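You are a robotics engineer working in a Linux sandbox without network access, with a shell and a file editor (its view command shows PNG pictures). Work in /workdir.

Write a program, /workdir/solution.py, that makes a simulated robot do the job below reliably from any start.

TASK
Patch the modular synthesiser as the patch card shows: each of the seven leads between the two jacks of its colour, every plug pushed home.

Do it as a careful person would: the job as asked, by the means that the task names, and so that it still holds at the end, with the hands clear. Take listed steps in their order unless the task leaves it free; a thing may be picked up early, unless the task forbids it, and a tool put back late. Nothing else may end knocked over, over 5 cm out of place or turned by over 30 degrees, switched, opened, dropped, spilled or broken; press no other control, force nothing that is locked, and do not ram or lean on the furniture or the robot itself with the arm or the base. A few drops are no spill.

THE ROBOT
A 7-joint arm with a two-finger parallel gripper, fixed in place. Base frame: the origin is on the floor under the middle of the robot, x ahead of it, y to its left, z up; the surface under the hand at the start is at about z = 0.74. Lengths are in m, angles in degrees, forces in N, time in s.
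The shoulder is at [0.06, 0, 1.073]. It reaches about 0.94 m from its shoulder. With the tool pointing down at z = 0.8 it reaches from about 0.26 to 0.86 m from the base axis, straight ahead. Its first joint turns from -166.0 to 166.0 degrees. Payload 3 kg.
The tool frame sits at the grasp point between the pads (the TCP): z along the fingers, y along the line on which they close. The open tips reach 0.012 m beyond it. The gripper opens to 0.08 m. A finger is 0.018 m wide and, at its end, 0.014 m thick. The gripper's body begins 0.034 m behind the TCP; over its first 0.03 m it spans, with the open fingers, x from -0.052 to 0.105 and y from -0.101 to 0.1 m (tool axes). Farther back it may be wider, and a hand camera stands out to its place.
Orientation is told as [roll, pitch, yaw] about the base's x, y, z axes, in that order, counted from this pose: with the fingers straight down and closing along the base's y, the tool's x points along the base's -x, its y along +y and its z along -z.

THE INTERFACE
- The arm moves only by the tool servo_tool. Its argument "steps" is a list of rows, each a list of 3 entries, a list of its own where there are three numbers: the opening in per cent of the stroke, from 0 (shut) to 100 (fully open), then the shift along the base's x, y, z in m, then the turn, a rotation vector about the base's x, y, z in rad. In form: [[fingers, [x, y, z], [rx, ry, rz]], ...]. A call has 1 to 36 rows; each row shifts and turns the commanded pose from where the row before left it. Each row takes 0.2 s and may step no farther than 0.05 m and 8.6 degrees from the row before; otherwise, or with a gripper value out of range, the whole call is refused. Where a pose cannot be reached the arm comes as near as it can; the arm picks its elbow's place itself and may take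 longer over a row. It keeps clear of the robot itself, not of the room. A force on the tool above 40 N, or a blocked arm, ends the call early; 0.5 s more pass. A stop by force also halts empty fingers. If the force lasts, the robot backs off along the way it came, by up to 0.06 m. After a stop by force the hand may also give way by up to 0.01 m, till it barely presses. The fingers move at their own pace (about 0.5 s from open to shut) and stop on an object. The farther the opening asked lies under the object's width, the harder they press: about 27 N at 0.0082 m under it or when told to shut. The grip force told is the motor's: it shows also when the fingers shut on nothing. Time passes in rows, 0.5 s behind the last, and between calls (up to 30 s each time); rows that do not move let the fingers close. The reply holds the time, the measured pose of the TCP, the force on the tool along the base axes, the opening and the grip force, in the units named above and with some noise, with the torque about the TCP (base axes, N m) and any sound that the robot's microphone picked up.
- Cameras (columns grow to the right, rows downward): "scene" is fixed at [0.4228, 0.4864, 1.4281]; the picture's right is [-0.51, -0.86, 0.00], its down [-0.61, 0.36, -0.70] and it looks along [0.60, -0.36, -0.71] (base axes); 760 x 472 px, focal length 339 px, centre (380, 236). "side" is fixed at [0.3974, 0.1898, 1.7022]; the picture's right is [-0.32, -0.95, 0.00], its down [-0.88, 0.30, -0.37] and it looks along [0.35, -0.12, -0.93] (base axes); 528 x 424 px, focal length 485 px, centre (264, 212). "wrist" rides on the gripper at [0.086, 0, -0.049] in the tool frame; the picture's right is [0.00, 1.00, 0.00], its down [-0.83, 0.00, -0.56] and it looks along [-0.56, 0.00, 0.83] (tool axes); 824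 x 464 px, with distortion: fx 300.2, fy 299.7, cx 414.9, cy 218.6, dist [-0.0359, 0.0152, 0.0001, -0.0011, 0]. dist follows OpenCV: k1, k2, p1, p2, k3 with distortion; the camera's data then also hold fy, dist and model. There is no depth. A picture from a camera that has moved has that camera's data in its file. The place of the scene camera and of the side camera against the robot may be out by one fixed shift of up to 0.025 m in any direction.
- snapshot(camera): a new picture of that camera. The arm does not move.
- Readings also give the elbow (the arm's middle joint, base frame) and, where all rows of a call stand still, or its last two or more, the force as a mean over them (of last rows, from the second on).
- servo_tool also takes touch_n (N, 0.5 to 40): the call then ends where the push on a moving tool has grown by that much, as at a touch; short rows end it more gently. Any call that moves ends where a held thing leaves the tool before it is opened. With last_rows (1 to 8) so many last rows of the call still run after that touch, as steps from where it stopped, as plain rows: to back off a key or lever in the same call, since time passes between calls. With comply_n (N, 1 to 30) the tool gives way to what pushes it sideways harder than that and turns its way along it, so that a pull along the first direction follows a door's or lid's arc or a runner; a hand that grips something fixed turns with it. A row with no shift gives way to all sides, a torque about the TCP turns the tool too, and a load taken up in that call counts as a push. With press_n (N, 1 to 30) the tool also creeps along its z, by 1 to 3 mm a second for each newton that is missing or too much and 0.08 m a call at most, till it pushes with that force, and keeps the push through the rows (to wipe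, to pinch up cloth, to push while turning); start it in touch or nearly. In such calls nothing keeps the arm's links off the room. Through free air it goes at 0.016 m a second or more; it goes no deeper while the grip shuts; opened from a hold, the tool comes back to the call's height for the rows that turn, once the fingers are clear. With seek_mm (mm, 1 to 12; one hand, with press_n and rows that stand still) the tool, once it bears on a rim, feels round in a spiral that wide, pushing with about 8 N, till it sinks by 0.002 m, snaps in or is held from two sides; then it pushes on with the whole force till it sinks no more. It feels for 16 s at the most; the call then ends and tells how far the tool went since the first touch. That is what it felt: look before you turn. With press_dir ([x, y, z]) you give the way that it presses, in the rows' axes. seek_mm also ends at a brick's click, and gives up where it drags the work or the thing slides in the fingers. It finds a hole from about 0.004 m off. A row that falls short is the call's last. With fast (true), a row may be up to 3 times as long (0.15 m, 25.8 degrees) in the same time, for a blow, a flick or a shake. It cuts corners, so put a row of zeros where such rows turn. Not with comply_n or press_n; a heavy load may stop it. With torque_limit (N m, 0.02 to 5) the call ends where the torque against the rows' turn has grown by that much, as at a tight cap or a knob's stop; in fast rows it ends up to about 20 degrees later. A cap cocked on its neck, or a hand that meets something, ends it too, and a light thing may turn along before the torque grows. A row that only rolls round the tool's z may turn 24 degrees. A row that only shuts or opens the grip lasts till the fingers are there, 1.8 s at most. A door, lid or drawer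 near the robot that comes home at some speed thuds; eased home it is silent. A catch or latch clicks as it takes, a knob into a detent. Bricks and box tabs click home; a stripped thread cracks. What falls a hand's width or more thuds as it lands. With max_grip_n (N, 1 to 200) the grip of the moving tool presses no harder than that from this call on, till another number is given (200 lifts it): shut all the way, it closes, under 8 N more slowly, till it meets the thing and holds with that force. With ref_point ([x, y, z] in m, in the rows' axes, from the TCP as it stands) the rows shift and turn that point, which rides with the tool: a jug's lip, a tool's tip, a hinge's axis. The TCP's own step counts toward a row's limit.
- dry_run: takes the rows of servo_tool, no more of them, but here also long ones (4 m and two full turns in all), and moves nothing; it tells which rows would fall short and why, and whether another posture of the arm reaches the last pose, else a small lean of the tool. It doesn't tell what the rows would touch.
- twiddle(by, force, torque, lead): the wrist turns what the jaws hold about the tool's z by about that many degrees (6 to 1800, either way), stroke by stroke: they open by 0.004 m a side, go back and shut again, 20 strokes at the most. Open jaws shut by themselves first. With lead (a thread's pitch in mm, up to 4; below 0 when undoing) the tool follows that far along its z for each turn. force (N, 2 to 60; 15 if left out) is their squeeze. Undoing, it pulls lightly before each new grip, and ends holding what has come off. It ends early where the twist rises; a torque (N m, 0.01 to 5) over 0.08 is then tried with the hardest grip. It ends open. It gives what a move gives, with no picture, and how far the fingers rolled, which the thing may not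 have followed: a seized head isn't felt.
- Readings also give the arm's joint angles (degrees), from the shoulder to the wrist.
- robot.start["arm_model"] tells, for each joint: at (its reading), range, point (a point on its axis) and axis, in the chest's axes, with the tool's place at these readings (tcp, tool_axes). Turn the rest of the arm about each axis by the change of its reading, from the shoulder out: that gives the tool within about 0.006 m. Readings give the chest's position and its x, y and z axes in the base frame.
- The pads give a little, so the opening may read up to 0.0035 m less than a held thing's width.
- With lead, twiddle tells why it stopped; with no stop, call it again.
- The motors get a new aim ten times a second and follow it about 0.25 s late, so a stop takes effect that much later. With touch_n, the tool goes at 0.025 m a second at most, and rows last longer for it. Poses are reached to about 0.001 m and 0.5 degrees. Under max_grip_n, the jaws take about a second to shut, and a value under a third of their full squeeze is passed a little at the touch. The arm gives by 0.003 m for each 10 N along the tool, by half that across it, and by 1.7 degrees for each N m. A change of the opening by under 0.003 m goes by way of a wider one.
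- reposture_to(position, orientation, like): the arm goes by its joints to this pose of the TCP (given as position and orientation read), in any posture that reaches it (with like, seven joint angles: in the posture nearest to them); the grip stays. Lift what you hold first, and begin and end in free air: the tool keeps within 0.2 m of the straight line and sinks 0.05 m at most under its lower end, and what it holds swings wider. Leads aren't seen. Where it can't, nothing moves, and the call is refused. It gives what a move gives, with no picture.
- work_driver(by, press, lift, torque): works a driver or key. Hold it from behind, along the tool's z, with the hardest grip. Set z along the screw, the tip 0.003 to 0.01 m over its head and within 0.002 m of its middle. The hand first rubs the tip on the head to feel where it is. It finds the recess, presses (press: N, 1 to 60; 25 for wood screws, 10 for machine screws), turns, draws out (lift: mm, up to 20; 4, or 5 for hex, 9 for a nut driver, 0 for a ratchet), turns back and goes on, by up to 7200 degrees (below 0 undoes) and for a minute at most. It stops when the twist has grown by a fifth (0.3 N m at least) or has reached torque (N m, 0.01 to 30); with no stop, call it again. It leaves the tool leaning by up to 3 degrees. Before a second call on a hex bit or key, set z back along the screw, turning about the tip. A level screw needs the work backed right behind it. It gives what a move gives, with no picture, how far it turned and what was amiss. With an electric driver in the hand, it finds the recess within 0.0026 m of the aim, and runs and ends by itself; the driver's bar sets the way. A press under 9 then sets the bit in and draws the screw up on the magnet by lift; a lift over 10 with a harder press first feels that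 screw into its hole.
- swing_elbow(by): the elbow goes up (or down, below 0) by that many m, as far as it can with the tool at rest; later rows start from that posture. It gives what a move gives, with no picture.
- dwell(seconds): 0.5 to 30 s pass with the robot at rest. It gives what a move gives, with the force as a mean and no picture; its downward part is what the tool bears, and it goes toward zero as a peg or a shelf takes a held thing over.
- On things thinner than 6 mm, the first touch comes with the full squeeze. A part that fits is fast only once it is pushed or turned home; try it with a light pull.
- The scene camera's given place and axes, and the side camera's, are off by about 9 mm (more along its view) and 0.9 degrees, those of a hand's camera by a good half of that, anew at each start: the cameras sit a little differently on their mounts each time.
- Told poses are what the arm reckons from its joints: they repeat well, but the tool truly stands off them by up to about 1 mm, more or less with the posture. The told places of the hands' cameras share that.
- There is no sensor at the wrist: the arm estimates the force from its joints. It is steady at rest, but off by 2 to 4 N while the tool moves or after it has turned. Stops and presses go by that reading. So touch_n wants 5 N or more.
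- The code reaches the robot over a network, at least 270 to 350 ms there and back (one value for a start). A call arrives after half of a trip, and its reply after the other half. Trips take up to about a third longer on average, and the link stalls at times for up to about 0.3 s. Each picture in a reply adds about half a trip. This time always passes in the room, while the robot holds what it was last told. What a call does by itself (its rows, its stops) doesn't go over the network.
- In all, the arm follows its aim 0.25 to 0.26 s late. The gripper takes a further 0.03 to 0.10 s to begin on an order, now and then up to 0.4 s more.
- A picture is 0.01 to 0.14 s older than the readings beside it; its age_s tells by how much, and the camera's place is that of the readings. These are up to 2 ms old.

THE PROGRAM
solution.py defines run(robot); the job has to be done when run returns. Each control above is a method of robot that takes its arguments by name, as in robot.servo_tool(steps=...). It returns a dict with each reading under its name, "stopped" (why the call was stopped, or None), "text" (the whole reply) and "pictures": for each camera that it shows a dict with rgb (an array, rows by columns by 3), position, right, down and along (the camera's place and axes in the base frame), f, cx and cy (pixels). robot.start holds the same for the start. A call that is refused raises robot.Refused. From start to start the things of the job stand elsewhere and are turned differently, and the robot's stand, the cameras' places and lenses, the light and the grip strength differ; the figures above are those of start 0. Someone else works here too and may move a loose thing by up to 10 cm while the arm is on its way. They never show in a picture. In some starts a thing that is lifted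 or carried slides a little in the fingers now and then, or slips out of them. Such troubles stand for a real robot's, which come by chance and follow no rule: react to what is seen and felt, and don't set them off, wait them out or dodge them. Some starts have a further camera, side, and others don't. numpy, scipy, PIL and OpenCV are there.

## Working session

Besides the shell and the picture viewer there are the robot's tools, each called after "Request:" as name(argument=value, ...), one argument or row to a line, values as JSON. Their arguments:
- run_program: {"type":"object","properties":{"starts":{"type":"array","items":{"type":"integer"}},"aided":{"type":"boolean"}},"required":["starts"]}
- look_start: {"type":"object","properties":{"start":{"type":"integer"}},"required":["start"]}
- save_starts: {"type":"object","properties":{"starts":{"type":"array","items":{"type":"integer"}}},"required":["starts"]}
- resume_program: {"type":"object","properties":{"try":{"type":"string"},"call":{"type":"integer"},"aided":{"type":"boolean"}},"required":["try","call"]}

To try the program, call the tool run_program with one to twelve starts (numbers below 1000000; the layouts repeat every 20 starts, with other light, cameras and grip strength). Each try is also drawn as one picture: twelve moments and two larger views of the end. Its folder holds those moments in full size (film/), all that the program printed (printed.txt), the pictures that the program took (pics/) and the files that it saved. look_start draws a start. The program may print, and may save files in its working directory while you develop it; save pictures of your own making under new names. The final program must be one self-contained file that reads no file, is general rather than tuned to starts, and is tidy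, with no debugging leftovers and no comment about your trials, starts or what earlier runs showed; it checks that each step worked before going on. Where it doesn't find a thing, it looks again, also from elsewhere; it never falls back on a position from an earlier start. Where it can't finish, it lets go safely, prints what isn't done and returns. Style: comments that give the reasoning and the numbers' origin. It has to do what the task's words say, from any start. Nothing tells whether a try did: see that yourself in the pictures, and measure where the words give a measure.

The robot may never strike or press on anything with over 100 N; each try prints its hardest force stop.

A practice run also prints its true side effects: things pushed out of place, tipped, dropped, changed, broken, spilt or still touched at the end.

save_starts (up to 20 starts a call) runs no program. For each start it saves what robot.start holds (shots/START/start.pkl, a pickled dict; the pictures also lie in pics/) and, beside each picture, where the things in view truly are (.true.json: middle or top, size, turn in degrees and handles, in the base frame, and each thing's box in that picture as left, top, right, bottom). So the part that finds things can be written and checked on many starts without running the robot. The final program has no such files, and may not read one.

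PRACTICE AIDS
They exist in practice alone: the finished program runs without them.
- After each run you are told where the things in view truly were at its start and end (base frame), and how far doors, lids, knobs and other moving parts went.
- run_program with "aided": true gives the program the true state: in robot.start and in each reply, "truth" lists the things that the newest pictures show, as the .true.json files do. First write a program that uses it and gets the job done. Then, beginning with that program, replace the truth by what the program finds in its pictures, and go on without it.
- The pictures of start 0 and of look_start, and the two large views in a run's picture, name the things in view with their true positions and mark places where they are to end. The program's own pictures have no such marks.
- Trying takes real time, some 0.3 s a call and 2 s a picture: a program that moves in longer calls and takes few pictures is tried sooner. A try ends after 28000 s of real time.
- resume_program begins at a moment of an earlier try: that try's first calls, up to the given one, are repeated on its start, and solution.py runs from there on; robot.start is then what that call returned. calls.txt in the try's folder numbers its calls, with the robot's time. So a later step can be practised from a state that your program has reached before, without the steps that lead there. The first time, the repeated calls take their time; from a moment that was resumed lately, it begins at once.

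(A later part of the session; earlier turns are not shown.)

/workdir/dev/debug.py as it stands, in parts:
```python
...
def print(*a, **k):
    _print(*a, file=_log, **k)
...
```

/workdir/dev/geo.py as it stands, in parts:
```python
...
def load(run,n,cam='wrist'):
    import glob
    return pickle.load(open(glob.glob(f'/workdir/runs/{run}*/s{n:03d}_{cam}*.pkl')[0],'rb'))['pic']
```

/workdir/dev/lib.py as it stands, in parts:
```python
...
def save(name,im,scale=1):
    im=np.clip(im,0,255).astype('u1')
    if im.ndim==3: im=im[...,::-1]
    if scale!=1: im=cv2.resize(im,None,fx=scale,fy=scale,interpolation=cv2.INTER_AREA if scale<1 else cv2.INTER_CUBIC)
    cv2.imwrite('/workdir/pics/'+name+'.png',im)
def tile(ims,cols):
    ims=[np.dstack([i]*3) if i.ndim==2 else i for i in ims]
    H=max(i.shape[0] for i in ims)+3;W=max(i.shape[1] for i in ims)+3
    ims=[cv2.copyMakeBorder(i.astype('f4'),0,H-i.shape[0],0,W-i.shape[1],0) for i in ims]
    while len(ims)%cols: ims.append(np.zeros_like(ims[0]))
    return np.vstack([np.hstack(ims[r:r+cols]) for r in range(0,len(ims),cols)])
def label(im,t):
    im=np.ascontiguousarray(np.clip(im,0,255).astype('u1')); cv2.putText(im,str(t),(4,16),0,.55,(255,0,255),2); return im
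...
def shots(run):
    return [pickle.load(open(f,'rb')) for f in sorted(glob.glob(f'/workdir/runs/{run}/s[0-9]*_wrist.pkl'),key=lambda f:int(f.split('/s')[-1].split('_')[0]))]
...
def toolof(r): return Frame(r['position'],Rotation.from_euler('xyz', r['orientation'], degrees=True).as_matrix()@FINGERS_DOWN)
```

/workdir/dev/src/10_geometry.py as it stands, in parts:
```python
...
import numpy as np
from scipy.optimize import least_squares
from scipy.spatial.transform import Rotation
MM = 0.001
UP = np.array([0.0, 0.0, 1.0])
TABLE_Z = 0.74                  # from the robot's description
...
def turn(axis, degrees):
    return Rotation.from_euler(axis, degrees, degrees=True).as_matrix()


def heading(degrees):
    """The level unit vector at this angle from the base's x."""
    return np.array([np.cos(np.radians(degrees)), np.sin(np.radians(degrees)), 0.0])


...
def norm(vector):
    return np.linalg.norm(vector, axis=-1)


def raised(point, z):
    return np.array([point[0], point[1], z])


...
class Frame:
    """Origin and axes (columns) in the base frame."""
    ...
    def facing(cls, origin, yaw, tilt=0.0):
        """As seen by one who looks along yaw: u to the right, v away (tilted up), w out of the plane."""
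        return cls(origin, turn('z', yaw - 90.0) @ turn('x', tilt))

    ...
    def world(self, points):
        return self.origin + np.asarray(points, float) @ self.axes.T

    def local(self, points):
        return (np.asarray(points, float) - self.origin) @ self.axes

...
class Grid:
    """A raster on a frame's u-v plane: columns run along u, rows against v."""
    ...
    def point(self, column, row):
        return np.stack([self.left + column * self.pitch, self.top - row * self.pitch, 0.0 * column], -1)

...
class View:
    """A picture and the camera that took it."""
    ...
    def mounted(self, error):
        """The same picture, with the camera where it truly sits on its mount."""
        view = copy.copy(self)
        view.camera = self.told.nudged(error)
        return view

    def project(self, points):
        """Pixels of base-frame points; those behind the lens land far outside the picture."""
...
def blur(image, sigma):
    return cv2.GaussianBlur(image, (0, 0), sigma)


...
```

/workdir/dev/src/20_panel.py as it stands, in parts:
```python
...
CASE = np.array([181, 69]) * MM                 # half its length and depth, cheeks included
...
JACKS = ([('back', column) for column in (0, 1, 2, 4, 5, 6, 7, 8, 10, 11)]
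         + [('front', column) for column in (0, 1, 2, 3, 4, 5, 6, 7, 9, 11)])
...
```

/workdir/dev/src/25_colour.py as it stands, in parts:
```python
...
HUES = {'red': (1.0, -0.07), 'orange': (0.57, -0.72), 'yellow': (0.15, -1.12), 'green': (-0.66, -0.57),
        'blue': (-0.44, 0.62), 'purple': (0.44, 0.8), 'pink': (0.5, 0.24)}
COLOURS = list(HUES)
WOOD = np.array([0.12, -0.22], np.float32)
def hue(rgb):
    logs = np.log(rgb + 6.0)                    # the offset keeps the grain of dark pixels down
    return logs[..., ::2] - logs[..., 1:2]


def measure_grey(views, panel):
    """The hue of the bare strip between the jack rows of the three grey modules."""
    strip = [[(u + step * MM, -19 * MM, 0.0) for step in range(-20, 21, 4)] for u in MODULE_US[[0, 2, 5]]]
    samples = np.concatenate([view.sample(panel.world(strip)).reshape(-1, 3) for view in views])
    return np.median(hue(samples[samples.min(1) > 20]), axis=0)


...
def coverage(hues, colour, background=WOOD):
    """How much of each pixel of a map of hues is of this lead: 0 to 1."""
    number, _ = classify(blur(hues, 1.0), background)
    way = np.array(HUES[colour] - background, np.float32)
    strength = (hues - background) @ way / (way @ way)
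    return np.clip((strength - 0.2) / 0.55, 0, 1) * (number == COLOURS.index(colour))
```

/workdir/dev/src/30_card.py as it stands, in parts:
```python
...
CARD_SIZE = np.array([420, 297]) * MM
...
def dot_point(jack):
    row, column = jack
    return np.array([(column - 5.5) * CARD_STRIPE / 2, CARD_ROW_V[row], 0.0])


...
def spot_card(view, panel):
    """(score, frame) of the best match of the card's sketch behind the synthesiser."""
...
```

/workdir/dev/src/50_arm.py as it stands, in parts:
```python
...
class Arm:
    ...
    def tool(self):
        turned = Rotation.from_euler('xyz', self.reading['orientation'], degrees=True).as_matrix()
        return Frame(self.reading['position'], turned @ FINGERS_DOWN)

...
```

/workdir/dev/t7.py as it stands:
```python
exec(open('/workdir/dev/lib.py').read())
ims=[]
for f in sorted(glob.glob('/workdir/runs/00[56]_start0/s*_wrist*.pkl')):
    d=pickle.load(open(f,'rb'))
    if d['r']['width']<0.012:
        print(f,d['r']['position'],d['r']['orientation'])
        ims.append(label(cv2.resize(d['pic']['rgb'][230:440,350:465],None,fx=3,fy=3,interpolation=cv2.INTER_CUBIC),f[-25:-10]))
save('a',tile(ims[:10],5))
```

View /workdir/pics/a.png

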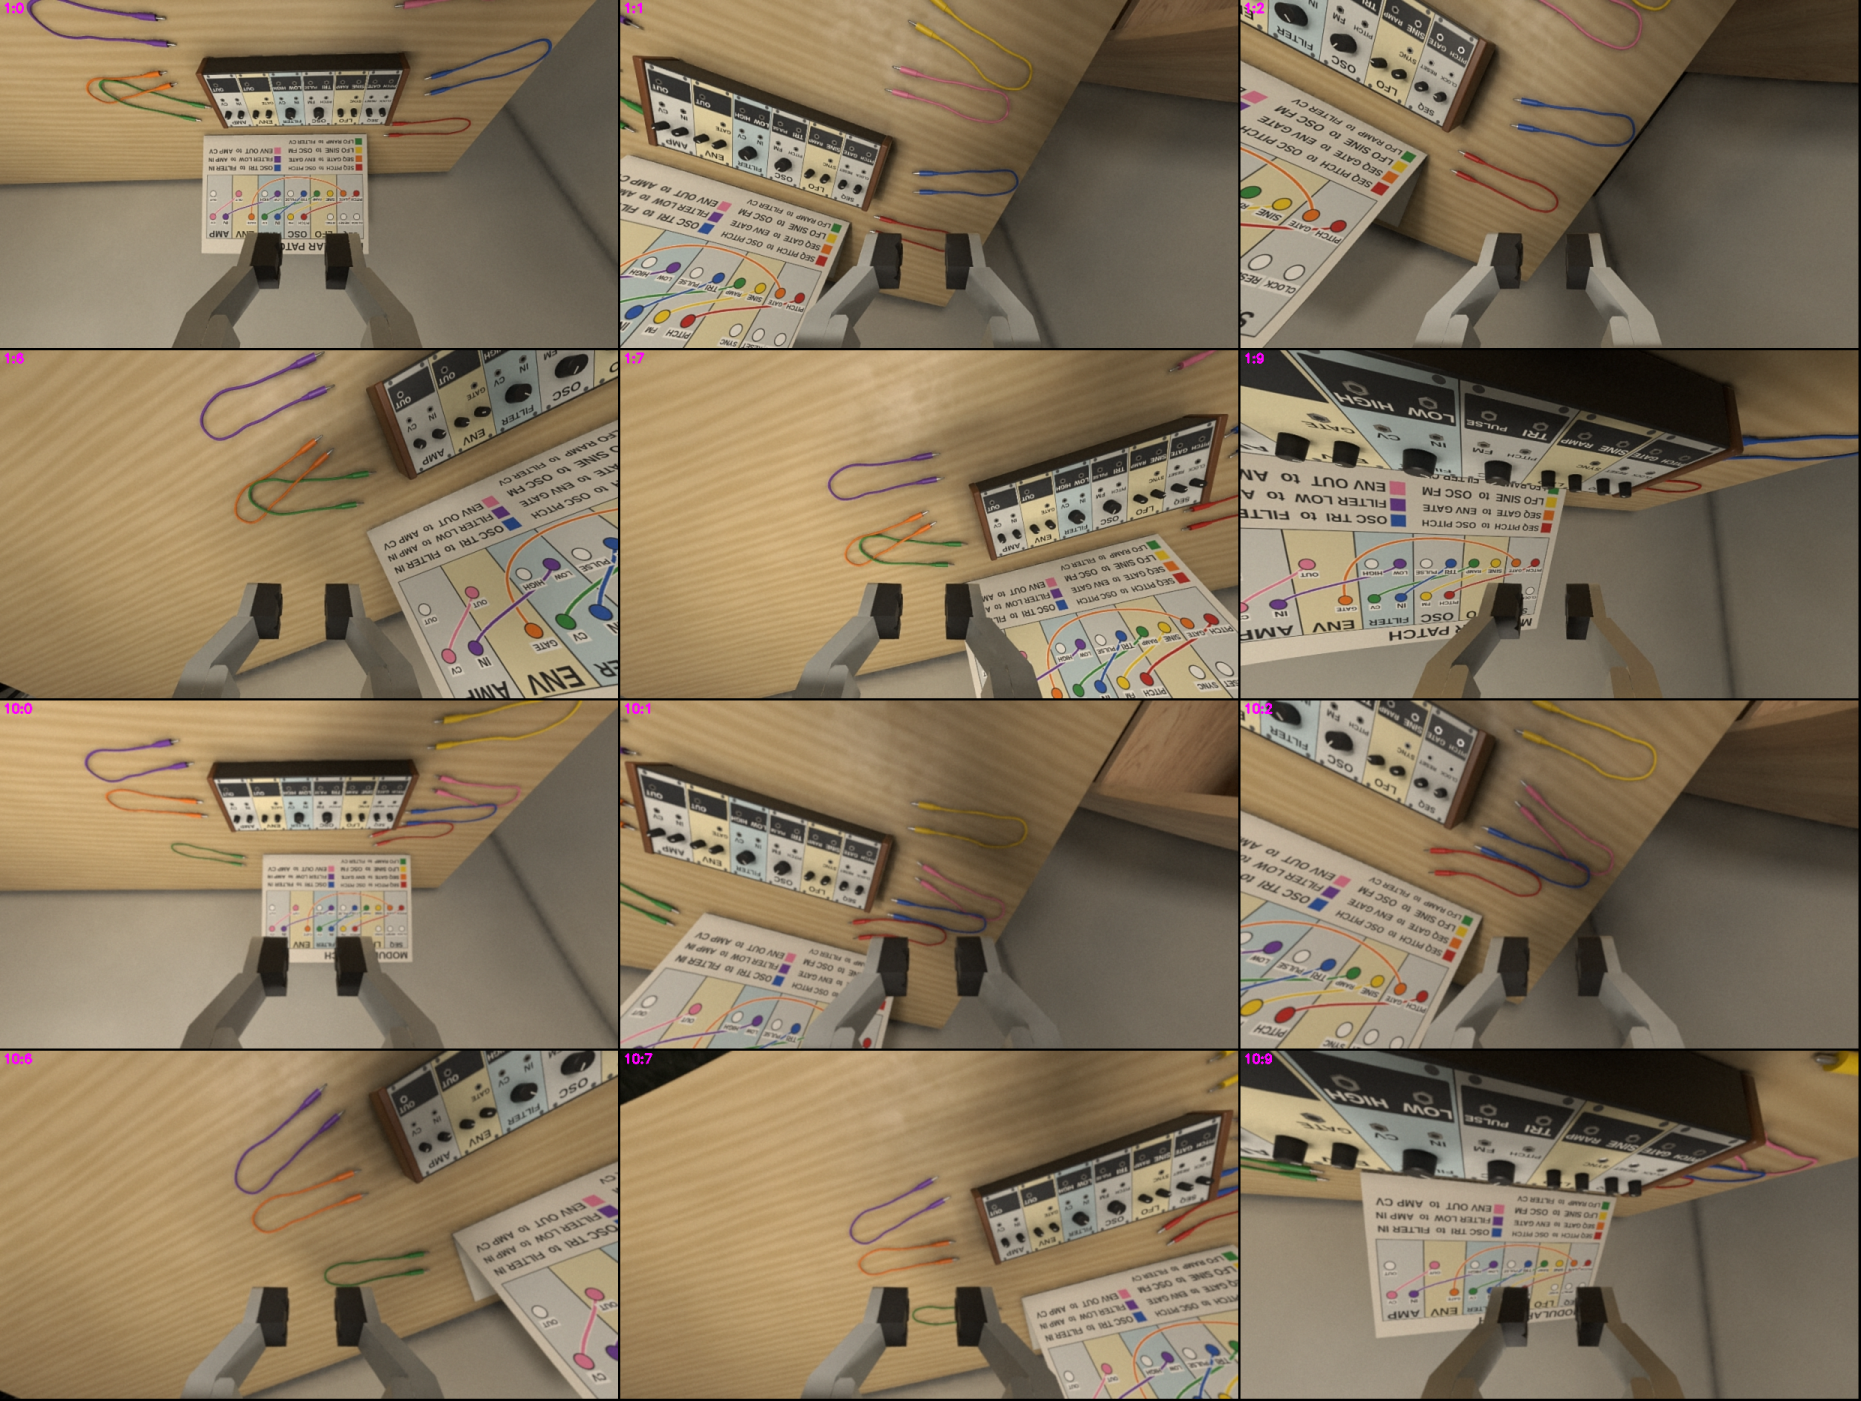

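```bash
cd /workdir; cut -c1-170 runs/006_start0/printed.txt | head -70; cat dev/e4.py | head -60
```

```text
err [-0.1 -1.2 -0.1] [-0.2  0.1 -0.1] servo 12 {} -> 3.9 [0.4506, 0.1503, 0.8249] [0.1, 45.2, 70.0] [0.0, -0.2, -0.4] 0.0194 0.1  wall 1.3 []
err [-0.7 -0.6  0.6] [-0.2  0.1 -0.1] servo 2 {} -> 5.9 [0.45, 0.1509, 0.7706] [0.1, 45.2, 70.0] [-2.5, -0.7, -0.8] 0.0194 0.0  wall 0.7 []
err [-0.6 -0.8  0.5] [-0.2  0.1 -0.1] servo 5 {} -> 7.7 [0.4501, 0.1507, 0.7557] [0.1, 45.2, 70.0] [-1.2, -0.5, -0.4] 0.0194 0.0  wall 0.9 []
err [-0.6 -0.8  0.5] [-0.2  0.1 -0.1] servo 3 {} -> 9.3 [0.4501, 0.1507, 0.7557] [0.1, 45.2, 70.0] [-1.0, -0.5, -0.3] 0.009 27.1  wall 1.0 ['mean force: [-1.16, -0.58, -0
snap 0 wrist  wall 1.0
    {'centre': [0.448, 0.144, 0.745], 'yaw': -20.0, 'tilt': 90}
    {'centre': [0.487, 0.129, 0.745], 'yaw': 45.0, 'tilt': 90}
off [ 0.01497085 -0.0003741   0.03026031]
err [-0.6 -0.6  0.8] [-0.   0.2 -0. ] servo 2 {} -> 11.1 [0.4495, 0.1501, 0.8165] [0.2, 45.1, 70.1] [-1.0, 0.1, -1.8] 0.009 27.6  wall 1.1 []
snap 1 wrist  wall 1.7
    {'centre': [0.447, 0.143, 0.806], 'yaw': -20.0, 'tilt': 90}
    {'centre': [0.489, 0.129, 0.745], 'yaw': -20.0, 'tilt': 90}
err [-0.6 -0.6  0.7] [ 0.1 -0.   0. ] servo 8 {} -> 14.0 [0.4495, 0.1501, 0.8964] [0.1, -0.1, 40.0] [-0.9, -0.7, -0.5] 0.009 26.9  wall 2.2 []
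err [ 0.7 -0.6  0. ] [-0.2 -0.1  0.1] servo 8 {} -> 17.6 [0.6272, 0.098, 0.8633] [-0.3, -45.1, 13.3] [-0.2, 0.8, -1.1] 0.009 27.4  wall 3.1 []
snap 2 wrist  wall 1.3
    {'centre': [0.637, 0.1, 0.857], 'yaw': -162.0, 'tilt': 0}
    {'centre': [0.534, 0.143, 0.748], 'yaw': -57.0, 'tilt': 75}
err [-0.1 -0.8  0.3] [-0.2 -0.1 -0. ] servo 5 {} -> 19.9 [0.6342, 0.0996, 0.8276] [-0.3, -45.1, 13.2] [0.6, 0.5, -0.7] 0.009 26.9  wall 1.8 []
err [-0.5 -0.5  2.3] [-0.2 -0.2  0.1] servo 7 {} -> 22.2 [0.6338, 0.0999, 0.8216] [-0.3, -45.2, 13.3] [0.1, 0.2, 5.8] 0.009 27.0  wall 2.1 ['mean force: [0.1, 0.05, 5.54]
POKE 0 8 [0.9 7.8 4.3] [ 0.5  7.5 -1.6] [-0.5 -0.4  6.2]
snap 3 wrist  wall 1.0
    {'centre': [0.645, 0.102, 0.815], 'yaw': -161.0, 'tilt': 0}
    {'centre': [0.538, 0.152, 0.746], 'yaw': -67.0, 'tilt': 83}
err [-0.3 -0.4  0.1] [-0.2 -0.1  0.1] servo 3 {} -> 24.2 [0.634, 0.1, 0.8274] [-0.3, -45.1, 13.3] [0.9, -0.5, -0.1] 0.009 26.9  wall 1.5 []
err [-0.1 -0.1  0.8] [-0.2 -0.1  0.1] servo 2 {} -> 25.4 [0.6264, 0.0985, 0.8281] [-0.3, -45.1, 13.3] [2.5, 0.6, 1.2] 0.009 27.4  wall 1.5 []
err [ 0.1 -0.1  2.1] [-0.1 -0.2  0. ] servo 7 {} -> 27.6 [0.6266, 0.0985, 0.8214] [-0.2, -45.2, 13.2] [1.1, 0.3, 5.3] 0.009 27.8  wall 2.3 ['mean force: [1.16, 0.67, 5.42
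POKE 0 0 [ 0.2 -0.1  4.8] [ 0.2  0.2 -1.8] [-1.3  0.1  4.2]
snap 4 wrist  wall 0.9
    {'centre': [0.637, 0.101, 0.815], 'yaw': -161.0, 'tilt': 0}
    {'centre': [0.538, 0.152, 0.746], 'yaw': -67.0, 'tilt': 83}
err [-0.  -0.5  0.1] [-0.2 -0.  -0. ] servo 3 {} -> 29.6 [0.6265, 0.0981, 0.8274] [-0.3, -45.0, 13.2] [0.5, 2.7, -0.4] 0.009 26.8  wall 1.6 []
err [-1.  -0.7  0. ] [-0.2 -0.   0.1] servo 2 {} -> 30.8 [0.6265, 0.0982, 0.8273] [-0.3, -45.0, 13.3] [0.6, 2.7, -0.4] 0.009 26.9  wall 1.2 []
err [ 0.  -0.8  1.8] [-0.2 -0.2  0.1] servo 7 {} -> 33.1 [0.6275, 0.0981, 0.8211] [-0.3, -45.2, 13.3] [0.5, 1.6, 4.4] 0.009 26.6  wall 2.1 ['mean force: [0.44, 1.4, 4.51]
POKE 0 1 [ 0.5 -0.1  4. ] [ 0.8  0.9 -2.1] [-0.2 -1.3  4.9]
snap 5 wrist  wall 1.0
    {'centre': [0.638, 0.1, 0.814], 'yaw': -161.0, 'tilt': 0}
    {'centre': [0.538, 0.152, 0.746], 'yaw': -67.0, 'tilt': 83}
err [ 0.  -0.9  0.6] [-0.2 -0.   0.1] servo 3 {} -> 35.2 [0.6275, 0.098, 0.8279] [-0.3, -45.0, 13.3] [1.1, 3.0, -2.8] 0.009 27.4  wall 1.4 []
err [-0.7 -0.3  0.5] [-0.2 -0.   0.1] servo 2 {} -> 36.4 [0.6278, 0.0988, 0.8278] [-0.3, -45.0, 13.3] [0.4, 2.5, -1.9] 0.009 26.9  wall 1.2 []
err [-0.5 -0.3  2.1] [-0.2 -0.2  0.1] servo 7 {} -> 38.6 [0.628, 0.0988, 0.8214] [-0.3, -45.2, 13.3] [0.3, 0.1, 4.9] 0.009 27.3  wall 1.9 ['mean force: [0.22, 0.02, 4.82]
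POKE 0 2 [0.2 1.3 4.5] [ 0.3  1.6 -1.8] [-0.2 -2.5  6.7]
snap 6 wrist  wall 0.9
    {'centre': [0.638, 0.101, 0.815], 'yaw': -161.0, 'tilt': 1}
    {'centre': [0.538, 0.152, 0.746], 'yaw': -67.0, 'tilt': 83}
err [-0.7 -0.5  0.5] [-0.2 -0.1  0.1] servo 3 {} -> 40.5 [0.6278, 0.0986, 0.8278] [-0.3, -45.1, 13.3] [1.8, -0.1, -1.2] 0.009 27.1  wall 1.3 []
err [-0.1 -0.3  0.6] [-0.2 -0.   0.1] servo 2 {} -> 41.8 [0.6293, 0.099, 0.8279] [-0.3, -45.0, 13.3] [0.7, -0.1, -1.4] 0.009 27.1  wall 1.2 []
err [-0.2 -0.5  2.1] [-0.2 -0.2  0.1] servo 7 {} -> 44.0 [0.6292, 0.0988, 0.8214] [-0.3, -45.2, 13.3] [-0.1, -0.2, 3.1] 0.009 26.9  wall 1.9 ['mean force: [-0.26, -0.3, 3
POKE 0 3 [0.4 2.8 4.6] [ 0.5  2.8 -1.8] [-1.  -0.2  4.6]
snap 7 wrist  wall 0.9
    {'centre': [0.64, 0.101, 0.815], 'yaw': -161.0, 'tilt': 1}
    {'centre': [0.538, 0.152, 0.746], 'yaw': -67.0, 'tilt': 83}
err [-0.4 -0.5  0.3] [-0.2 -0.   0.1] servo 3 {} -> 46.0 [0.629, 0.0988, 0.8276] [-0.3, -45.0, 13.3] [0.6, 0.0, -1.0] 0.009 27.3  wall 1.4 []
err [ 0.4 -0.1  0.4] [-0.2 -0.   0.1] servo 2 {} -> 47.3 [0.6259, 0.0983, 0.8277] [-0.3, -45.0, 13.3] [1.3, 0.3, -1.5] 0.009 27.3  wall 1.3 []
err [ 0.2 -0.6  1.6] [-0.2 -0.4  0.1] servo 7 {} -> 49.5 [0.6257, 0.0978, 0.8209] [-0.4, -45.3, 13.4] [1.9, 0.2, 2.2] 0.009 27.3  wall 1.9 ['mean force: [1.28, 0.46, 1.9]
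POKE 0 -1 [ 0.3 -0.7  4.4] [ 0.8 -0.8 -2.3] [-0.   0.2  3.4]
snap 8 wrist  wall 1.0
    {'centre': [0.636, 0.1, 0.814], 'yaw': -161.0, 'tilt': 1}
    {'centre': [0.538, 0.152, 0.746], 'yaw': -67.0, 'tilt': 83}
err [-0.6 -0.5  0.7] [-0.2 -0.   0.1] servo 3 {} -> 51.4 [0.6249, 0.0979, 0.828] [-0.3, -45.0, 13.3] [-0.9, 1.6, -2.6] 0.009 26.3  wall 1.5 []
err [ 0.5 -0.3  0.8] [-0.2 -0.   0.1] servo 2 {} -> 52.7 [0.6251, 0.0979, 0.8281] [-0.3, -45.0, 13.3] [-1.0, 1.0, -2.5] 0.009 26.4  wall 1.1 []
err [ 0.  -0.4  2.1] [-0.2 -0.1  0.1] servo 7 {} -> 54.9 [0.6246, 0.0978, 0.8214] [-0.3, -45.1, 13.3] [-0.5, 1.8, 3.0] 0.009 27.5  wall 1.9 ['mean force: [-0.38, 1.77, 2.
POKE 0 -2 [ 0.5 -1.6  4.8] [ 0.5 -2.  -1.9] [0.6 0.8 5.4]
snap 9 wrist  wall 1.0
    {'centre': [0.635, 0.1, 0.815], 'yaw': -161.0, 'tilt': 1}
    {'centre': [0.538, 0.152, 0.746], 'yaw': -67.0, 'tilt': 83}
err [-0.5 -0.4  1.1] [-0.2 -0.   0.1] servo 3 {} -> 56.9 [0.6241, 0.0978, 0.8284] [-0.3, -45.0, 13.3] [0.5, 1.6, -0.6] 0.009 26.7  wall 1.7 []
err [-0.3 -0.4  1. ] [-0.2 -0.   0.1] servo 2 {} -> 58.1 [0.6233, 0.0976, 0.8283] [-0.3, -45.0, 13.3] [0.4, 1.3, -0.3] 0.009 27.4  wall 1.3 []
err [-0.1 -0.2  2. ] [-0.2 -0.1  0.1] servo 7 {} -> 60.4 [0.6235, 0.0978, 0.8213] [-0.3, -45.1, 13.3] [-1.1, 0.7, 3.3] 0.009 26.2  wall 2.0 ['mean force: [-0.85, 0.72, 3.
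POKE 0 -3 [ 0.4 -3.4  5. ] [ 0.2 -3.1 -2. ] [-1.2 -0.6  3.9]
snap 10 wrist  wall 1.0
def tru(a,name='yellow pa'):
    a.snap()
    for t in a.tr.get('truth',[]):
        if name in t['name']: print('   ',{k:v for k,v in t.items() if k in('centre','yaw','tilt')})
def run(robot):
    a = Arm(robot)
    up=np.array([0,0,1.])
    yaw=13.01; U=np.array([np.sin(np.radians(yaw)),-np.cos(np.radians(yaw)),0]);V=np.cross(up,U)
    C=np.array([0.7011,0.0149,0.7913])
    ax=np.array([-0.342,-0.94,0]); front=np.array([0.448,0.144,0.745])+0.011*ax
    g=front-0.019*ax
    R=ori(70,45)
    a.grip=25
    a.move(g+0.08*up,R); a.move(g+0.025*up,R)
    a.move(g+0.0102*up,R,step=0.004,tail=1)
    a.fingers(0); tru(a)
    p,Rm=a.pose()
    off=Rm.T@(front+0.014*ax-p); print('off',off)
    a.move(p+0.06*up,R); tru(a)
    J=C-0.098*U-0.043*V
    R2=ori(yaw,-45)
    a.move(p+0.14*up,ori(40,0))
    a.move(J+0.04*up-R2@off,R2); tru(a)
    def tip():
        p,R=a.pose(); d=p+R@off-J; return (np.array([d@U,d@V,d[2]])*1000).round(1)
    for du,dv in [(0,8),(0,0),(0,1),(0,2),(0,3),(0,-1),(0,-2),(0,-3),(1,0),(2,0),(-1,0),(-2,0)]:
        t=J+du*.001*U+dv*.001*V-R2@off
        a.move(t+0.004*up,R2,step=0.01,tail=1); t0=tip(); f0=np.array(a.r['contact_force'])
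        a.move(t-0.004*up,R2,step=0.002,tail=2)
        print('POKE',du,dv,t0,tip(),(np.array(a.r['mean force'])-f0).round(1))
        tru(a)
        a.move(t+0.004*up,R2,step=0.004)
    a.move(J+0.04*up-R2@off,R2)
```

```bash
cd /workdir; grep -v "^snap\|^    {" runs/005_start0/printed.txt | cut -c1-220 | sed -e 's/err \[[^]]*\] \[[^]]*\] servo//' | tail -50; grep POKE runs/006_start0/printed.txt; python3 dev/t7.py >/dev/null
```

```text
servo 8 {} -> 13.7 [0.4915, 0.1383, 0.8998] [-0.2, 0.2, 40.1] [-0.9, 1.3, -1.5] 0.0088 26.7 None [] wall 2.5 {}
servo 8 {} -> 19.4 [0.6231, 0.0971, 0.8607] [-0.1, -45.2, 13.2] [1.0, -0.6, -0.6] 0.0088 27.2 None [] wall 4.2 {}
servo 1 {} -> 21.4 [0.6232, 0.0963, 0.8303] [-0.2, -45.1, 13.3] [1.0, -0.6, 0.7] 0.0088 27.2 None [] wall 1.1 {}
t: 21.4
position: [0.6232, 0.0963, 0.8303]
orientation: [-0.2, -45.1, 13.3]
contact_force: [1.0, -0.6, 0.7]
ft_torque: [0.01, 0.02, 0.09]
width: 0.0088
gripper_force: 27.2
joint angles: [74.1, 47.0, -57.7, 129.0, 143.1, 30.2, -110.4]
elbow: [0.1991, 0.2319, 1.256]
joints allow a turn about the tool's z of: [280.0, -140.0]
chest position: [0.0, 0.0001, 1.0731]
chest axes: [[1.0, 0.0, 0.0], [0.0, 1.0, 0.0], [0.0, 0.0, 1.0]]
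servo 8 {'touch_n': 9} -> 24.3 [0.6238, 0.0961, 0.8243] [0.4, -44.9, 12.2] [0.1, -0.8, 1.5] 0.0088 27.1 stopped in row 5: the force on the tool changed by as much as was asked; the commanded pose now lies on the row's li
t: 24.3
position: [0.6238, 0.0961, 0.8243]
orientation: [0.4, -44.9, 12.2]
contact_force: [0.1, -0.8, 1.5]
ft_torque: [0.05, -0.02, 0.09]
width: 0.0088
gripper_force: 27.1
joint angles: [73.4, 47.8, -56.9, 128.5, 143.7, 30.3, -109.8]
elbow: [0.202, 0.2339, 1.252]
joints allow a turn about the tool's z of: [270.0, -140.0]
chest position: [0.0, 0.0002, 1.0731]
chest axes: [[1.0, 0.0, 0.0], [0.0, 1.0, 0.0], [0.0, 0.0, 1.0]]
stopped in row 5: the force on the tool changed by as much as was asked; the commanded pose now lies on the row's line, as far along as the tool got
front at [ 0.00023031 -0.00083792  0.01305692]
servo 10 {'press_n': 15, 'press_dir': [0, 0, -1], 'seek_mm': 4} -> 42.3 [0.6269, 0.0994, 0.8182] [0.5, -45.1, 11.9] [-1.5, 2.4, 3.9] 0.0085 26.6 None [] wall 18.8 {}
t: 42.3
position: [0.6269, 0.0994, 0.8182]
orientation: [0.5, -45.1, 11.9]
contact_force: [-1.5, 2.4, 3.9]
mean force: [-0.1, 0.83, 6.85]
ft_torque: [0.13, -0.35, 0.03]
width: 0.0085
gripper_force: 26.6
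joint angles: [73.3, 49.4, -56.4, 127.6, 144.8, 30.5, -109.3]
elbow: [0.2031, 0.2379, 1.2441]
joints allow a turn about the tool's z of: [270.0, -140.0]
the tool went since the first touch: [0.0037, 0.0029, -0.0056]
chest position: [-0.0001, 0.0002, 1.0731]
chest axes: [[1.0, 0.0, 0.0001], [0.0, 1.0, 0.0], [-0.0001, 0.0, 1.0]]
front at [0.00340822 0.00244616 0.00700716]
servo 3 {} -> 45.6 [0.6267, 0.0995, 0.8185] [0.4, -45.1, 11.9] [-1.2, 1.7, -2.2] 0.0166 0.0 None [] wall 1.9 {}
servo 3 {} -> 47.6 [0.6059, 0.0932, 0.8372] [-0.1, -44.8, 12.8] [0.8, 0.7, -1.4] 0.0166 0.0 None [] wall 0.5 {}
servo 3 {} -> 49.5 [0.5446, 0.0803, 0.9038] [-0.2, -44.9, 13.0] [-0.1, 0.3, -0.4] 0.0166 0.2 None [] wall 0.6 {}
servo 7 {} -> 53.1 [0.4489, -0.1005, 0.9999] [0.0, -0.2, 0.0] [-2.5, 0.0, 1.2] 0.0166 0.1 None [] wall 1.0 {}
POKE 0 8 [0.9 7.8 4.3] [ 0.5  7.5 -1.6] [-0.5 -0.4  6.2]
POKE 0 0 [ 0.2 -0.1  4.8] [ 0.2  0.2 -1.8] [-1.3  0.1  4.2]
POKE 0 1 [ 0.5 -0.1  4. ] [ 0.8  0.9 -2.1] [-0.2 -1.3  4.9]
POKE 0 2 [0.2 1.3 4.5] [ 0.3  1.6 -1.8] [-0.2 -2.5  6.7]
POKE 0 3 [0.4 2.8 4.6] [ 0.5  2.8 -1.8] [-1.  -0.2  4.6]
POKE 0 -1 [ 0.3 -0.7  4.4] [ 0.8 -0.8 -2.3] [-0.   0.2  3.4]
POKE 0 -2 [ 0.5 -1.6  4.8] [ 0.5 -2.  -1.9] [0.6 0.8 5.4]
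POKE 0 -3 [ 0.4 -3.4  5. ] [ 0.2 -3.1 -2. ] [-1.2 -0.6  3.9]
POKE 1 0 [ 1.1 -0.2  5.2] [ 1.5 -0.1 -2.7] [-0.6  0.6  3.7]
POKE 2 0 [ 2.5 -0.7  4.8] [ 2.6 -0.3 -2.9] [ 0.9 -0.7  1.8]
POKE -1 0 [-1.  -0.5  5. ] [-0.6 -0.3 -1.9] [ 0.2 -0.5  2.3]
POKE -2 0 [-1.5  0.1  5.1] [-2.1 -0.2 -1.6] [-0.6  0.2  3.4]
```

View /workdir/pics/a.png

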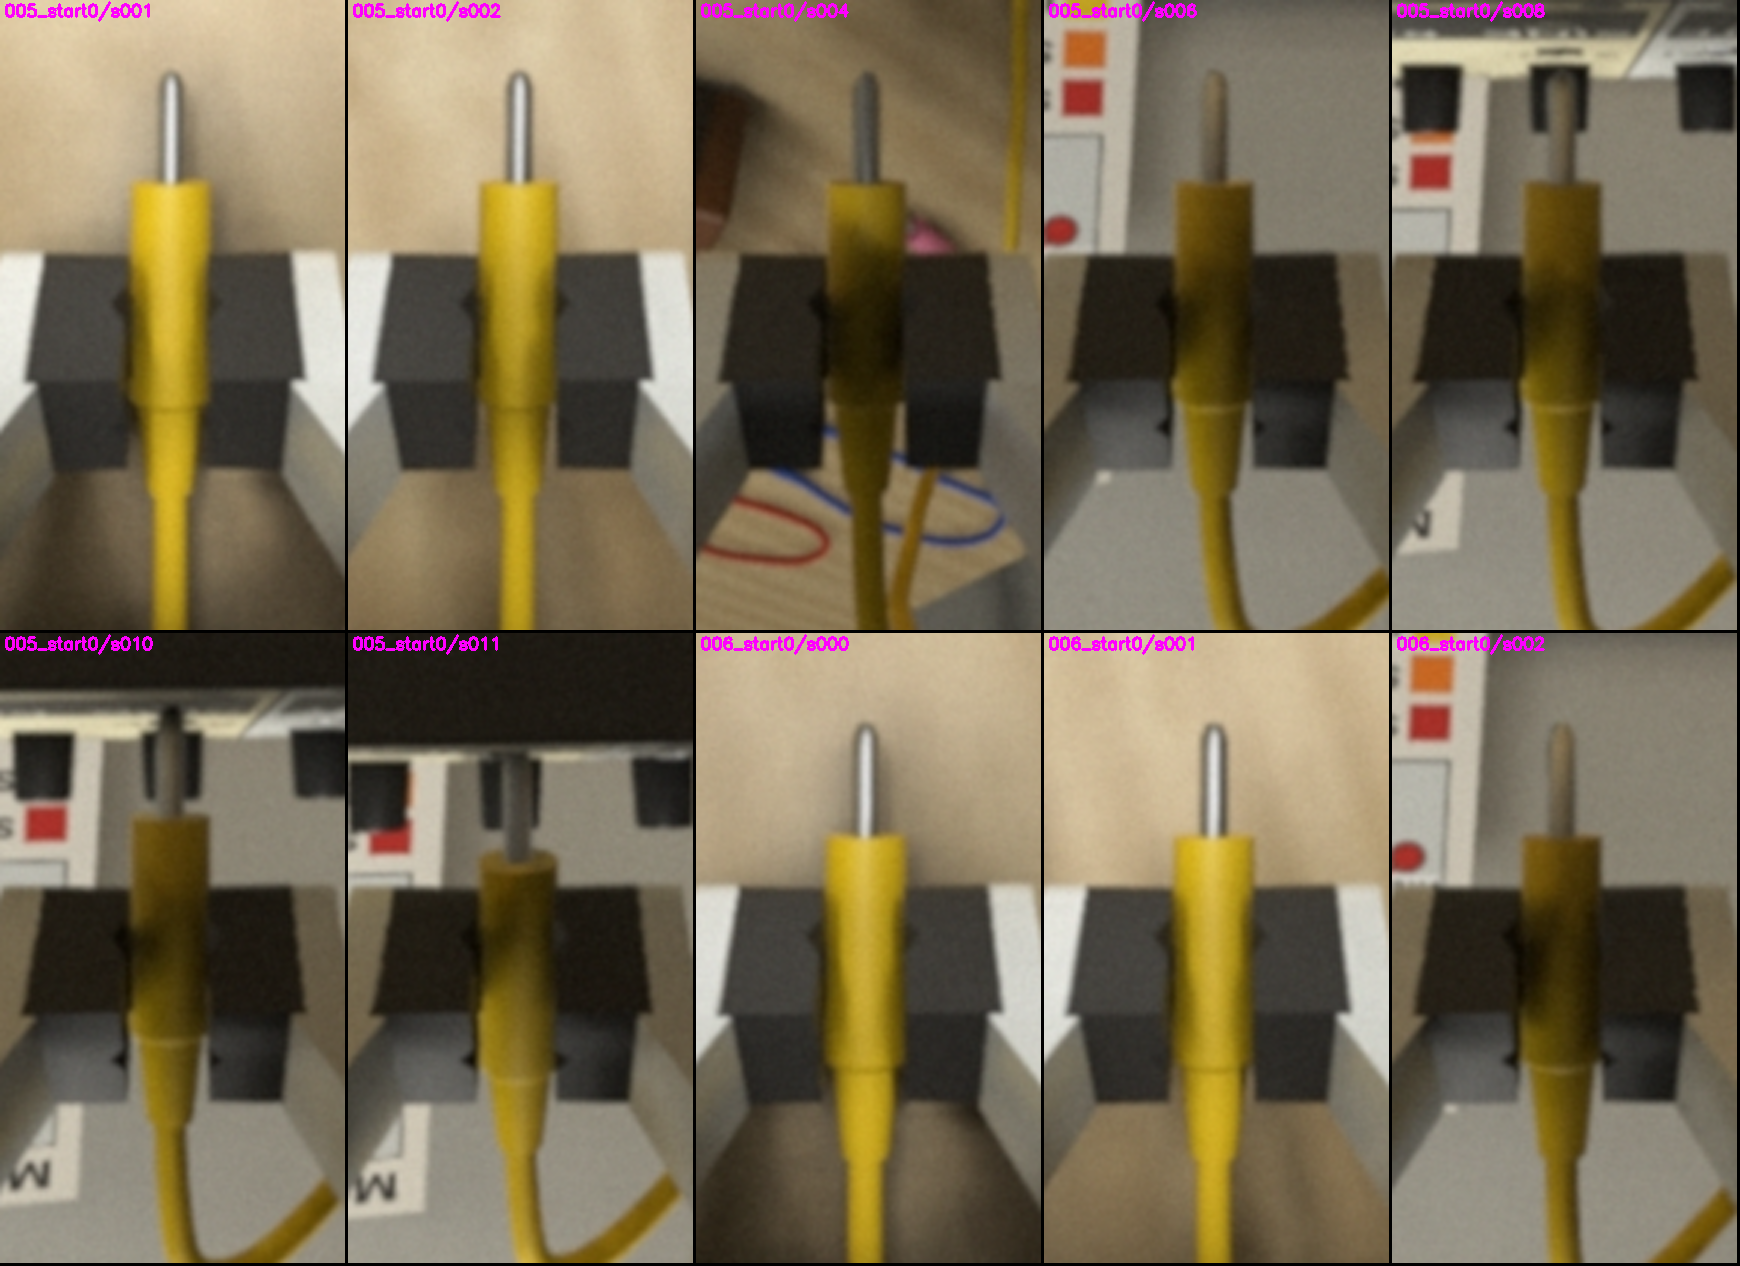

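```bash
cd /workdir; cat dev/e7.py; cat >> dev/src/30_card.py <<'E'


def read_card(view, card, grey):
    """{colour: its two jacks}, or None unless each colour is on just two dots."""
    spots = Grid((-4 * MM, 4 * MM), (-4 * MM, 4 * MM), 2 * MM).points().reshape(-1, 3)
    dots = view.sample(card.world([dot_point(jack) + spots for jack in JACKS]))
    known = np.array(list(HUES.values()) + [(0.0, 0.0)])        # unused jacks are white
    nearest = norm(np.median(hue(dots) - grey, axis=1)[:, None] - known).argmin(1)
    patch = {colour: [jack for jack, number in zip(JACKS, nearest) if number == COLOURS.index(colour)]
             for colour in COLOURS}
    return patch if all(len(jacks) == 2 for jacks in patch.values()) else None
E
cat > dev/src/40_table.py <<'E'


# ---------------------------------------------------------------- the leads
# Sizes were measured on close-ups: a bare pin, a coloured barrel, a tapering sleeve, the cable.

PIN_LENGTH = 14 * MM
BARREL_LENGTH = 26 * MM
BARREL_RADIUS = 5 * MM
LYING_Z = TABLE_Z + BARREL_RADIUS               # of a lying plug's axis

# A plug's frame has its origin at the barrel's front and v towards the cable.
PLUG_GRID = Grid((-8 * MM, 8 * MM), (-6 * MM, 38 * MM), 1 * MM)


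def plug_outline():
    across, along, _ = np.moveaxis(PLUG_GRID.points(), -1, 0) / MM
    radius = np.interp(along, [25.9, 26.1, 35.9, 36.1], [5.0, 4.0, 2.5, 2.0])
    return blur((np.clip(radius - np.abs(across) + 0.5, 0, 1) * np.clip(along + 0.5, 0, 1)).astype(np.float32), 0.8)


PLUG_OUTLINE = plug_outline()


def standardised(patches):
    """Each patch (the last two axes) with zero mean and unit length, so that products are correlations."""
    centred = patches - patches.mean((-2, -1), keepdims=True)
    return centred / np.sqrt((centred ** 2).sum((-2, -1), keepdims=True) + 1.0)


def box_corners(frame, u_range, v_range, w_range):
    return frame.world([(u, v, w) for u in u_range for v in v_range for w in w_range])


def fill_hull(mask, pixels):
    hull = cv2.convexHull(np.rint(np.clip(pixels, -20000, 20000)).astype(np.int32))
    cv2.fillConvexPoly(mask, hull, 0)


class Table:
    """A map, seen from above, of the hues on the table; each picture renews the part that it shows."""

    GRID = Grid((-0.65, 0.65), (-0.55, 0.35), 1 * MM)

    def __init__(self, panel, card, grey):
        self.frame = Frame.facing(raised(panel.origin, LYING_Z - 1 * MM), panel.yaw)
        self.points = self.frame.world(self.GRID.points()).astype(np.float32)
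        self.grey = grey
        self.hues = np.full(self.GRID.shape + (2,), WOOD)
        self.seen = np.zeros(self.GRID.shape, bool)
        self.on_top = np.ones(self.GRID.shape, bool)
        self.top, self.half_size = None, None
        self.case = box_corners(panel, CASE[0] * np.array([-1, 1]), CASE[1] * np.array([-1, 1]), (-0.05, 0.002))
        self.card = card

    def renew(self, view, tool):
        eye = view.camera.origin
        clear = np.ones(view.rgb.shape[:2], np.float32)
        for side in (-1, 1):                    # the fingers, 20 mm apart or less, and their knuckles
            finger = [(x, side * y, z) for x in (-0.012, 0.012)
                      for y, z in ((0, 0.015), (0.027, 0.015), (0, -0.03), (0.05, -0.03))]
            fill_hull(clear, view.project(tool.world(finger)))
        shown = (view.sample(self.points, clear) > 0.99).astype(np.uint8)
        # Far or slanting rays would smear the leads.
        shown &= norm(self.points[..., :2] - eye[:2]) < min(1.4 * (eye[2] - TABLE_Z), 0.45)
        card_height = min(CARD_SIZE[1], eye[2] - TABLE_Z - 0.03)
        card = box_corners(self.card, (-0.215, 0.215), (-0.005, card_height), (-0.005, 0.005))
        for corners in (self.case, np.vstack([card, corners_on_table(card)])):
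            shadow = eye + (corners - eye) * (eye[2] - self.frame.origin[2]) / (eye[2] - corners[:, 2:])
            fill_hull(shown, self.cell(shadow))
        shown = cv2.erode(shown, np.ones((5, 5))) > 0
        self.hues[shown] = (hue(view.sample(self.points)) - self.grey)[shown]
        self.seen |= shown

    def cell(self, points):
        return self.GRID.cell(self.frame.local(points))

    def sample(self, image, points):
        points = np.asarray(points)
        cells = self.cell(points).astype(np.float32).reshape(-1, points.shape[-2], 2)
        return cv2.remap(image, cells, None, cv2.INTER_LINEAR).reshape(points.shape[:-1])

    def find_edges(self):
        """Fits the rectangle that takes in most wood and least else; the room begins beyond it."""
        near = self.seen & (norm(self.points - self.frame.origin) < 0.3)
        wooden = norm(blur(self.hues, 3.0) - np.median(self.hues[near], axis=0)) < 0.09
        evidence = np.where(self.seen, np.where(wooden, 1.0, -1.0), -0.02).astype(np.float32)
        grid = Grid((-0.6, 0.6), (-0.6, 0.6), 5 * MM)
        middle = grid.shape[0] // 2
        best = -np.inf
        for yaw in self.frame.yaw + np.arange(-30, 31):
            frame = Frame.facing(self.frame.origin, yaw)
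            image = self.sample(evidence, frame.world(grid.points()))
            spans = [slice(middle - 40, middle + 40)] * 2
            for axis in (1, 0, 1, 0):
                sums = np.cumsum(image[spans[0]].sum(0) if axis else image[:, spans[1]].sum(1))
                spans[axis] = slice(sums[:middle].argmin() + 1, middle + sums[middle:].argmax() + 1)
            score = image[tuple(spans)].sum()
            if score > best:
                rows, columns = spans
                corners = grid.point(np.array([columns.start, columns.stop]) - 0.5, np.array([rows.stop, rows.start]) - 0.5)
                best, self.top = score, Frame(frame.world(corners.mean(0)), frame.axes)
                self.half_size = (corners[1] - corners[0])[:2] / 2
        self.on_top = self.overhang(self.points) < 0.02

    def overhang(self, points):
        """How far points lie beyond the table's edges; negative on the table."""
        return (np.abs(self.top.local(points)[..., :2]) - self.half_size).max(-1)

    def cover(self, colour):
        return (coverage(self.hues, colour) * self.on_top).astype(np.float32)

    def plugs(self, colour):
        """Frames of the lying plugs of this colour, the clearest first."""
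        cover = self.cover(colour)
        outline, spots = standardised(PLUG_OUTLINE), PLUG_GRID.points()
        waist = np.array([0, BARREL_LENGTH / 2, 0])

        def placed(values):
            middle, yaw = raised(values * MM, LYING_Z), 3 * values[2]
            return Frame.facing(middle - waist[1] * heading(yaw), yaw)

        def misfit(values):
            return -(standardised(self.sample(cover, placed(values).world(spots))) * outline).sum()

        # Only a barrel is thick enough to stay bright under this blur.
        thick = blur(cover, 3.5)
        ridge = thick > np.maximum(0.55, cv2.dilate(thick, np.ones((5, 5))) - 0.03)
        middles = self.points[ridge][::3]
        if not 0 < len(middles) < 700:
            return []
        yaws = np.arange(0, 360, 10)
        scores = np.transpose([(standardised(self.sample(cover, middles[:, None, None] + (spots - waist) @ turn('z', yaw - 90).T))
                                * outline).sum((1, 2)) for yaw in yaws])
        found = []
        while scores.max() > 0.5:
            place, way = np.unravel_index(scores.argmax(), scores.shape)
            guess = np.append(middles[place, :2] / MM, yaws[way] / 3)
            fit = minimize(misfit, guess, method='Nelder-Mead',
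                           options={'initial_simplex': guess + 1.5 * np.eye(4, 3), 'xatol': 0.05, 'fatol': 1e-3})
            plug = placed(fit.x)
            found.append((-fit.fun, plug))
            across, along, _ = plug.local(middles).T
            scores[(np.abs(across) < 7 * MM) & (along > -5 * MM) & (along < 40 * MM)] = scores[place] = 0
        return sorted(found, key=lambda entry: -entry[0])


def corners_on_table(corners):
    return corners * [1, 1, 0] + TABLE_Z * UP
E
sed -i 's/from scipy.optimize import least_squares/from scipy.optimize import least_squares, minimize/' dev/src/10_geometry.py
cat > dev/t9.py <<'E'
exec(open('/workdir/dev/lib.py').read())
cal=pickle.load(open('/workdir/dev/cal8.pkl','rb'))
RGB=np.array([(255,0,0),(255,128,0),(255,255,0),(0,255,0),(0,80,255),(160,0,255),(255,150,200)],'f4')
ims=[]
for k in (1,2,7,10,16,19):
    S=shots(f'008_start{k}'); P=Frame(*cal[k][:2]); V=[View(s['pic']).mounted(cal[k][2]) for s in S]
    grey=measure_grey(V[3:6],P); sc,card=spot_card(V[0],P); pa=read_card(V[0],card,grey)
    print(k,pa and {c:[j[1] for j in p] for c,p in pa.items()})
    T=Table(P,card,grey); t=time.time()
    for i in (0,1,7,2,6): T.renew(V[i],toolof(S[i]['r']))
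    t1=time.time(); T.find_edges(); t2=time.time()
    truth=[x for x in json.load(open(f'/workdir/shots/{k}/pics/000_scene.true.json'))['things'] if 'plug' in x['name']]
    truth+=[x for s in S[:8] for x in s['truth'] if 'plug' in x['name']]
    out=np.dstack([np.where(T.seen,np.where(norm(blur(T.hues,3.)-WOOD)<.09,70,30),0)+30*T.on_top]*3).astype('f4')
    for c,rgb in zip(COLOURS,RGB):
        out+=T.cover(c)[...,None]*rgb
        s=''
        for sc,p in T.plugs(c):
            cen=p.world([0,0.011,0]); e=min((cen[:2]-x['centre'][:2] for x in truth if c in x['name']),key=norm)
            s+=' | %.2f %s'%(sc,(np.append(e,0)@p.axes*1000)[:2].round(1))
            a,b=T.cell(p.world([(0,0,0),(0,-.02,0)])).astype(int); cv2.line(out,tuple(map(int,a)),tuple(map(int,b)),(255,255,255),2)
        print('  ',c,s)
    print(t1-t,t2-t1,time.time()-t2,T.top.yaw,T.half_size)
    ims.append(label(out,k))
save('a',tile(ims,3),0.5)
E
python3 dev/t9.py
```

```text
def run(robot):
    arm=Arm(robot)
    sc,P=max((spot_panel(View(p)) for c,p in robot.start['pictures'].items() if c!='side'),key=lambda x:x[0])
    arm.opening=0.02
    def rep(pose,like):
        o=Rotation.from_matrix(pose.frame.axes@FINGERS_DOWN).as_euler('xyz',degrees=True)
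        try: arm.reading=robot.reposture_to(position=pose.position.tolist(),orientation=o.tolist(),like=like)
        except robot.Refused as e: print('REFUSED',e)
    arm.move(Pose.placing(WRIST_CAMERA,P.world([0,-.3,.33]),P.yaw,-22)); sc,P=spot_panel(arm.look())
    for jack,yaw in [(('back',4),20),(('front',0),25),(('back',7),20),(('front',3),12),(('front',1),12),(('back',11),15),(('front',9),0)]:
        J=jack_point(jack); print('JACK',jack)
        home=Pose(P.world([0,-.2,.22]),P.yaw,20); az=bearing(home.position-SHOULDER)
        rep(home,[az,-10,0,135,0,70,az-P.yaw])
        if jack[0]=='back':
            a=Pose(P.world([J[0]+.03,-.26,.30]),P.yaw+55,-45)
            arm.move(Pose(P.world([J[0],-.2,.36]),P.yaw+55,0),a)
            arm.move(Pose(P.world([J[0],-.08,.06]),P.yaw+yaw,-45))
        else:
            arm.move(Pose(P.world([0,-.22,0.0]),P.yaw,45))
            arm.move(Pose(P.world([0,-.17,.12]),P.yaw+50,0),Pose(P.world([J[0]*.5,-.1,.2]),P.yaw+50,-45))
            arm.move(Pose(P.world([J[0],.03,.2]),P.yaw+yaw,-45),Pose(P.world([J[0],.03,.12]),P.yaw+yaw,-45),Pose(P.world(J+[0,-.01,.08]),P.yaw+yaw,-45))
        g=Pose(P.world(J+[0,-.011,.02]),P.yaw+yaw,-45)
        r=robot.dry_run(steps=arm._rows([g],.045,7.5))
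        arm.move(g)
        arm.move(g.shifted(-.07*g.frame.axes[:,2]),Pose(P.world([J[0]*.5,-.12,.2]),P.yaw+yaw,-35))
    print({k:v for k,v in r.items()})
    r=robot.dry_run(steps=arm._rows([Pose(P.world([0.3,.4,.1]),P.yaw,0)],.045,7.5))
    print({k:v for k,v in r.items()})
1 {'red': [4, 0], 'orange': [8, 1], 'yellow': [5, 2], 'green': [7, 3], 'blue': [6, 4], 'purple': [10, 6], 'pink': [11, 9]}
   red  | 0.97 [ 0.5 -0.2] | 0.95 [0.5 0.6]
   orange  | 0.98 [-0.4  0. ] | 0.97 [-0.6  0.2]
   yellow  | 0.98 [-0.1 -0.2] | 0.84 [0.3 9.3] | 0.58 [175.8 -43.3]
   green  | 0.99 [ 0.6 -1.1] | 0.99 [ 0.2 -1.7]
   blue  | 0.99 [ 0.4 -0.5] | 0.99 [ 0.5 -0.9]Traceback (most recent call last):
  File "/workdir/dev/t9.py", line 19, in <module>
    cen=p.world([0,0.011,0]); e=min((cen[:2]-x['centre'][:2] for x in truth if c in x['name']),key=norm)
                                ~~~^^^^^^^^^^^^^^^^^^^^^^^^^^^^^^^^^^^^^^^^^^^^^^^^^^^^^^^^^^^^^^^^^^^^^
ValueError: min() iterable argument is empty
```

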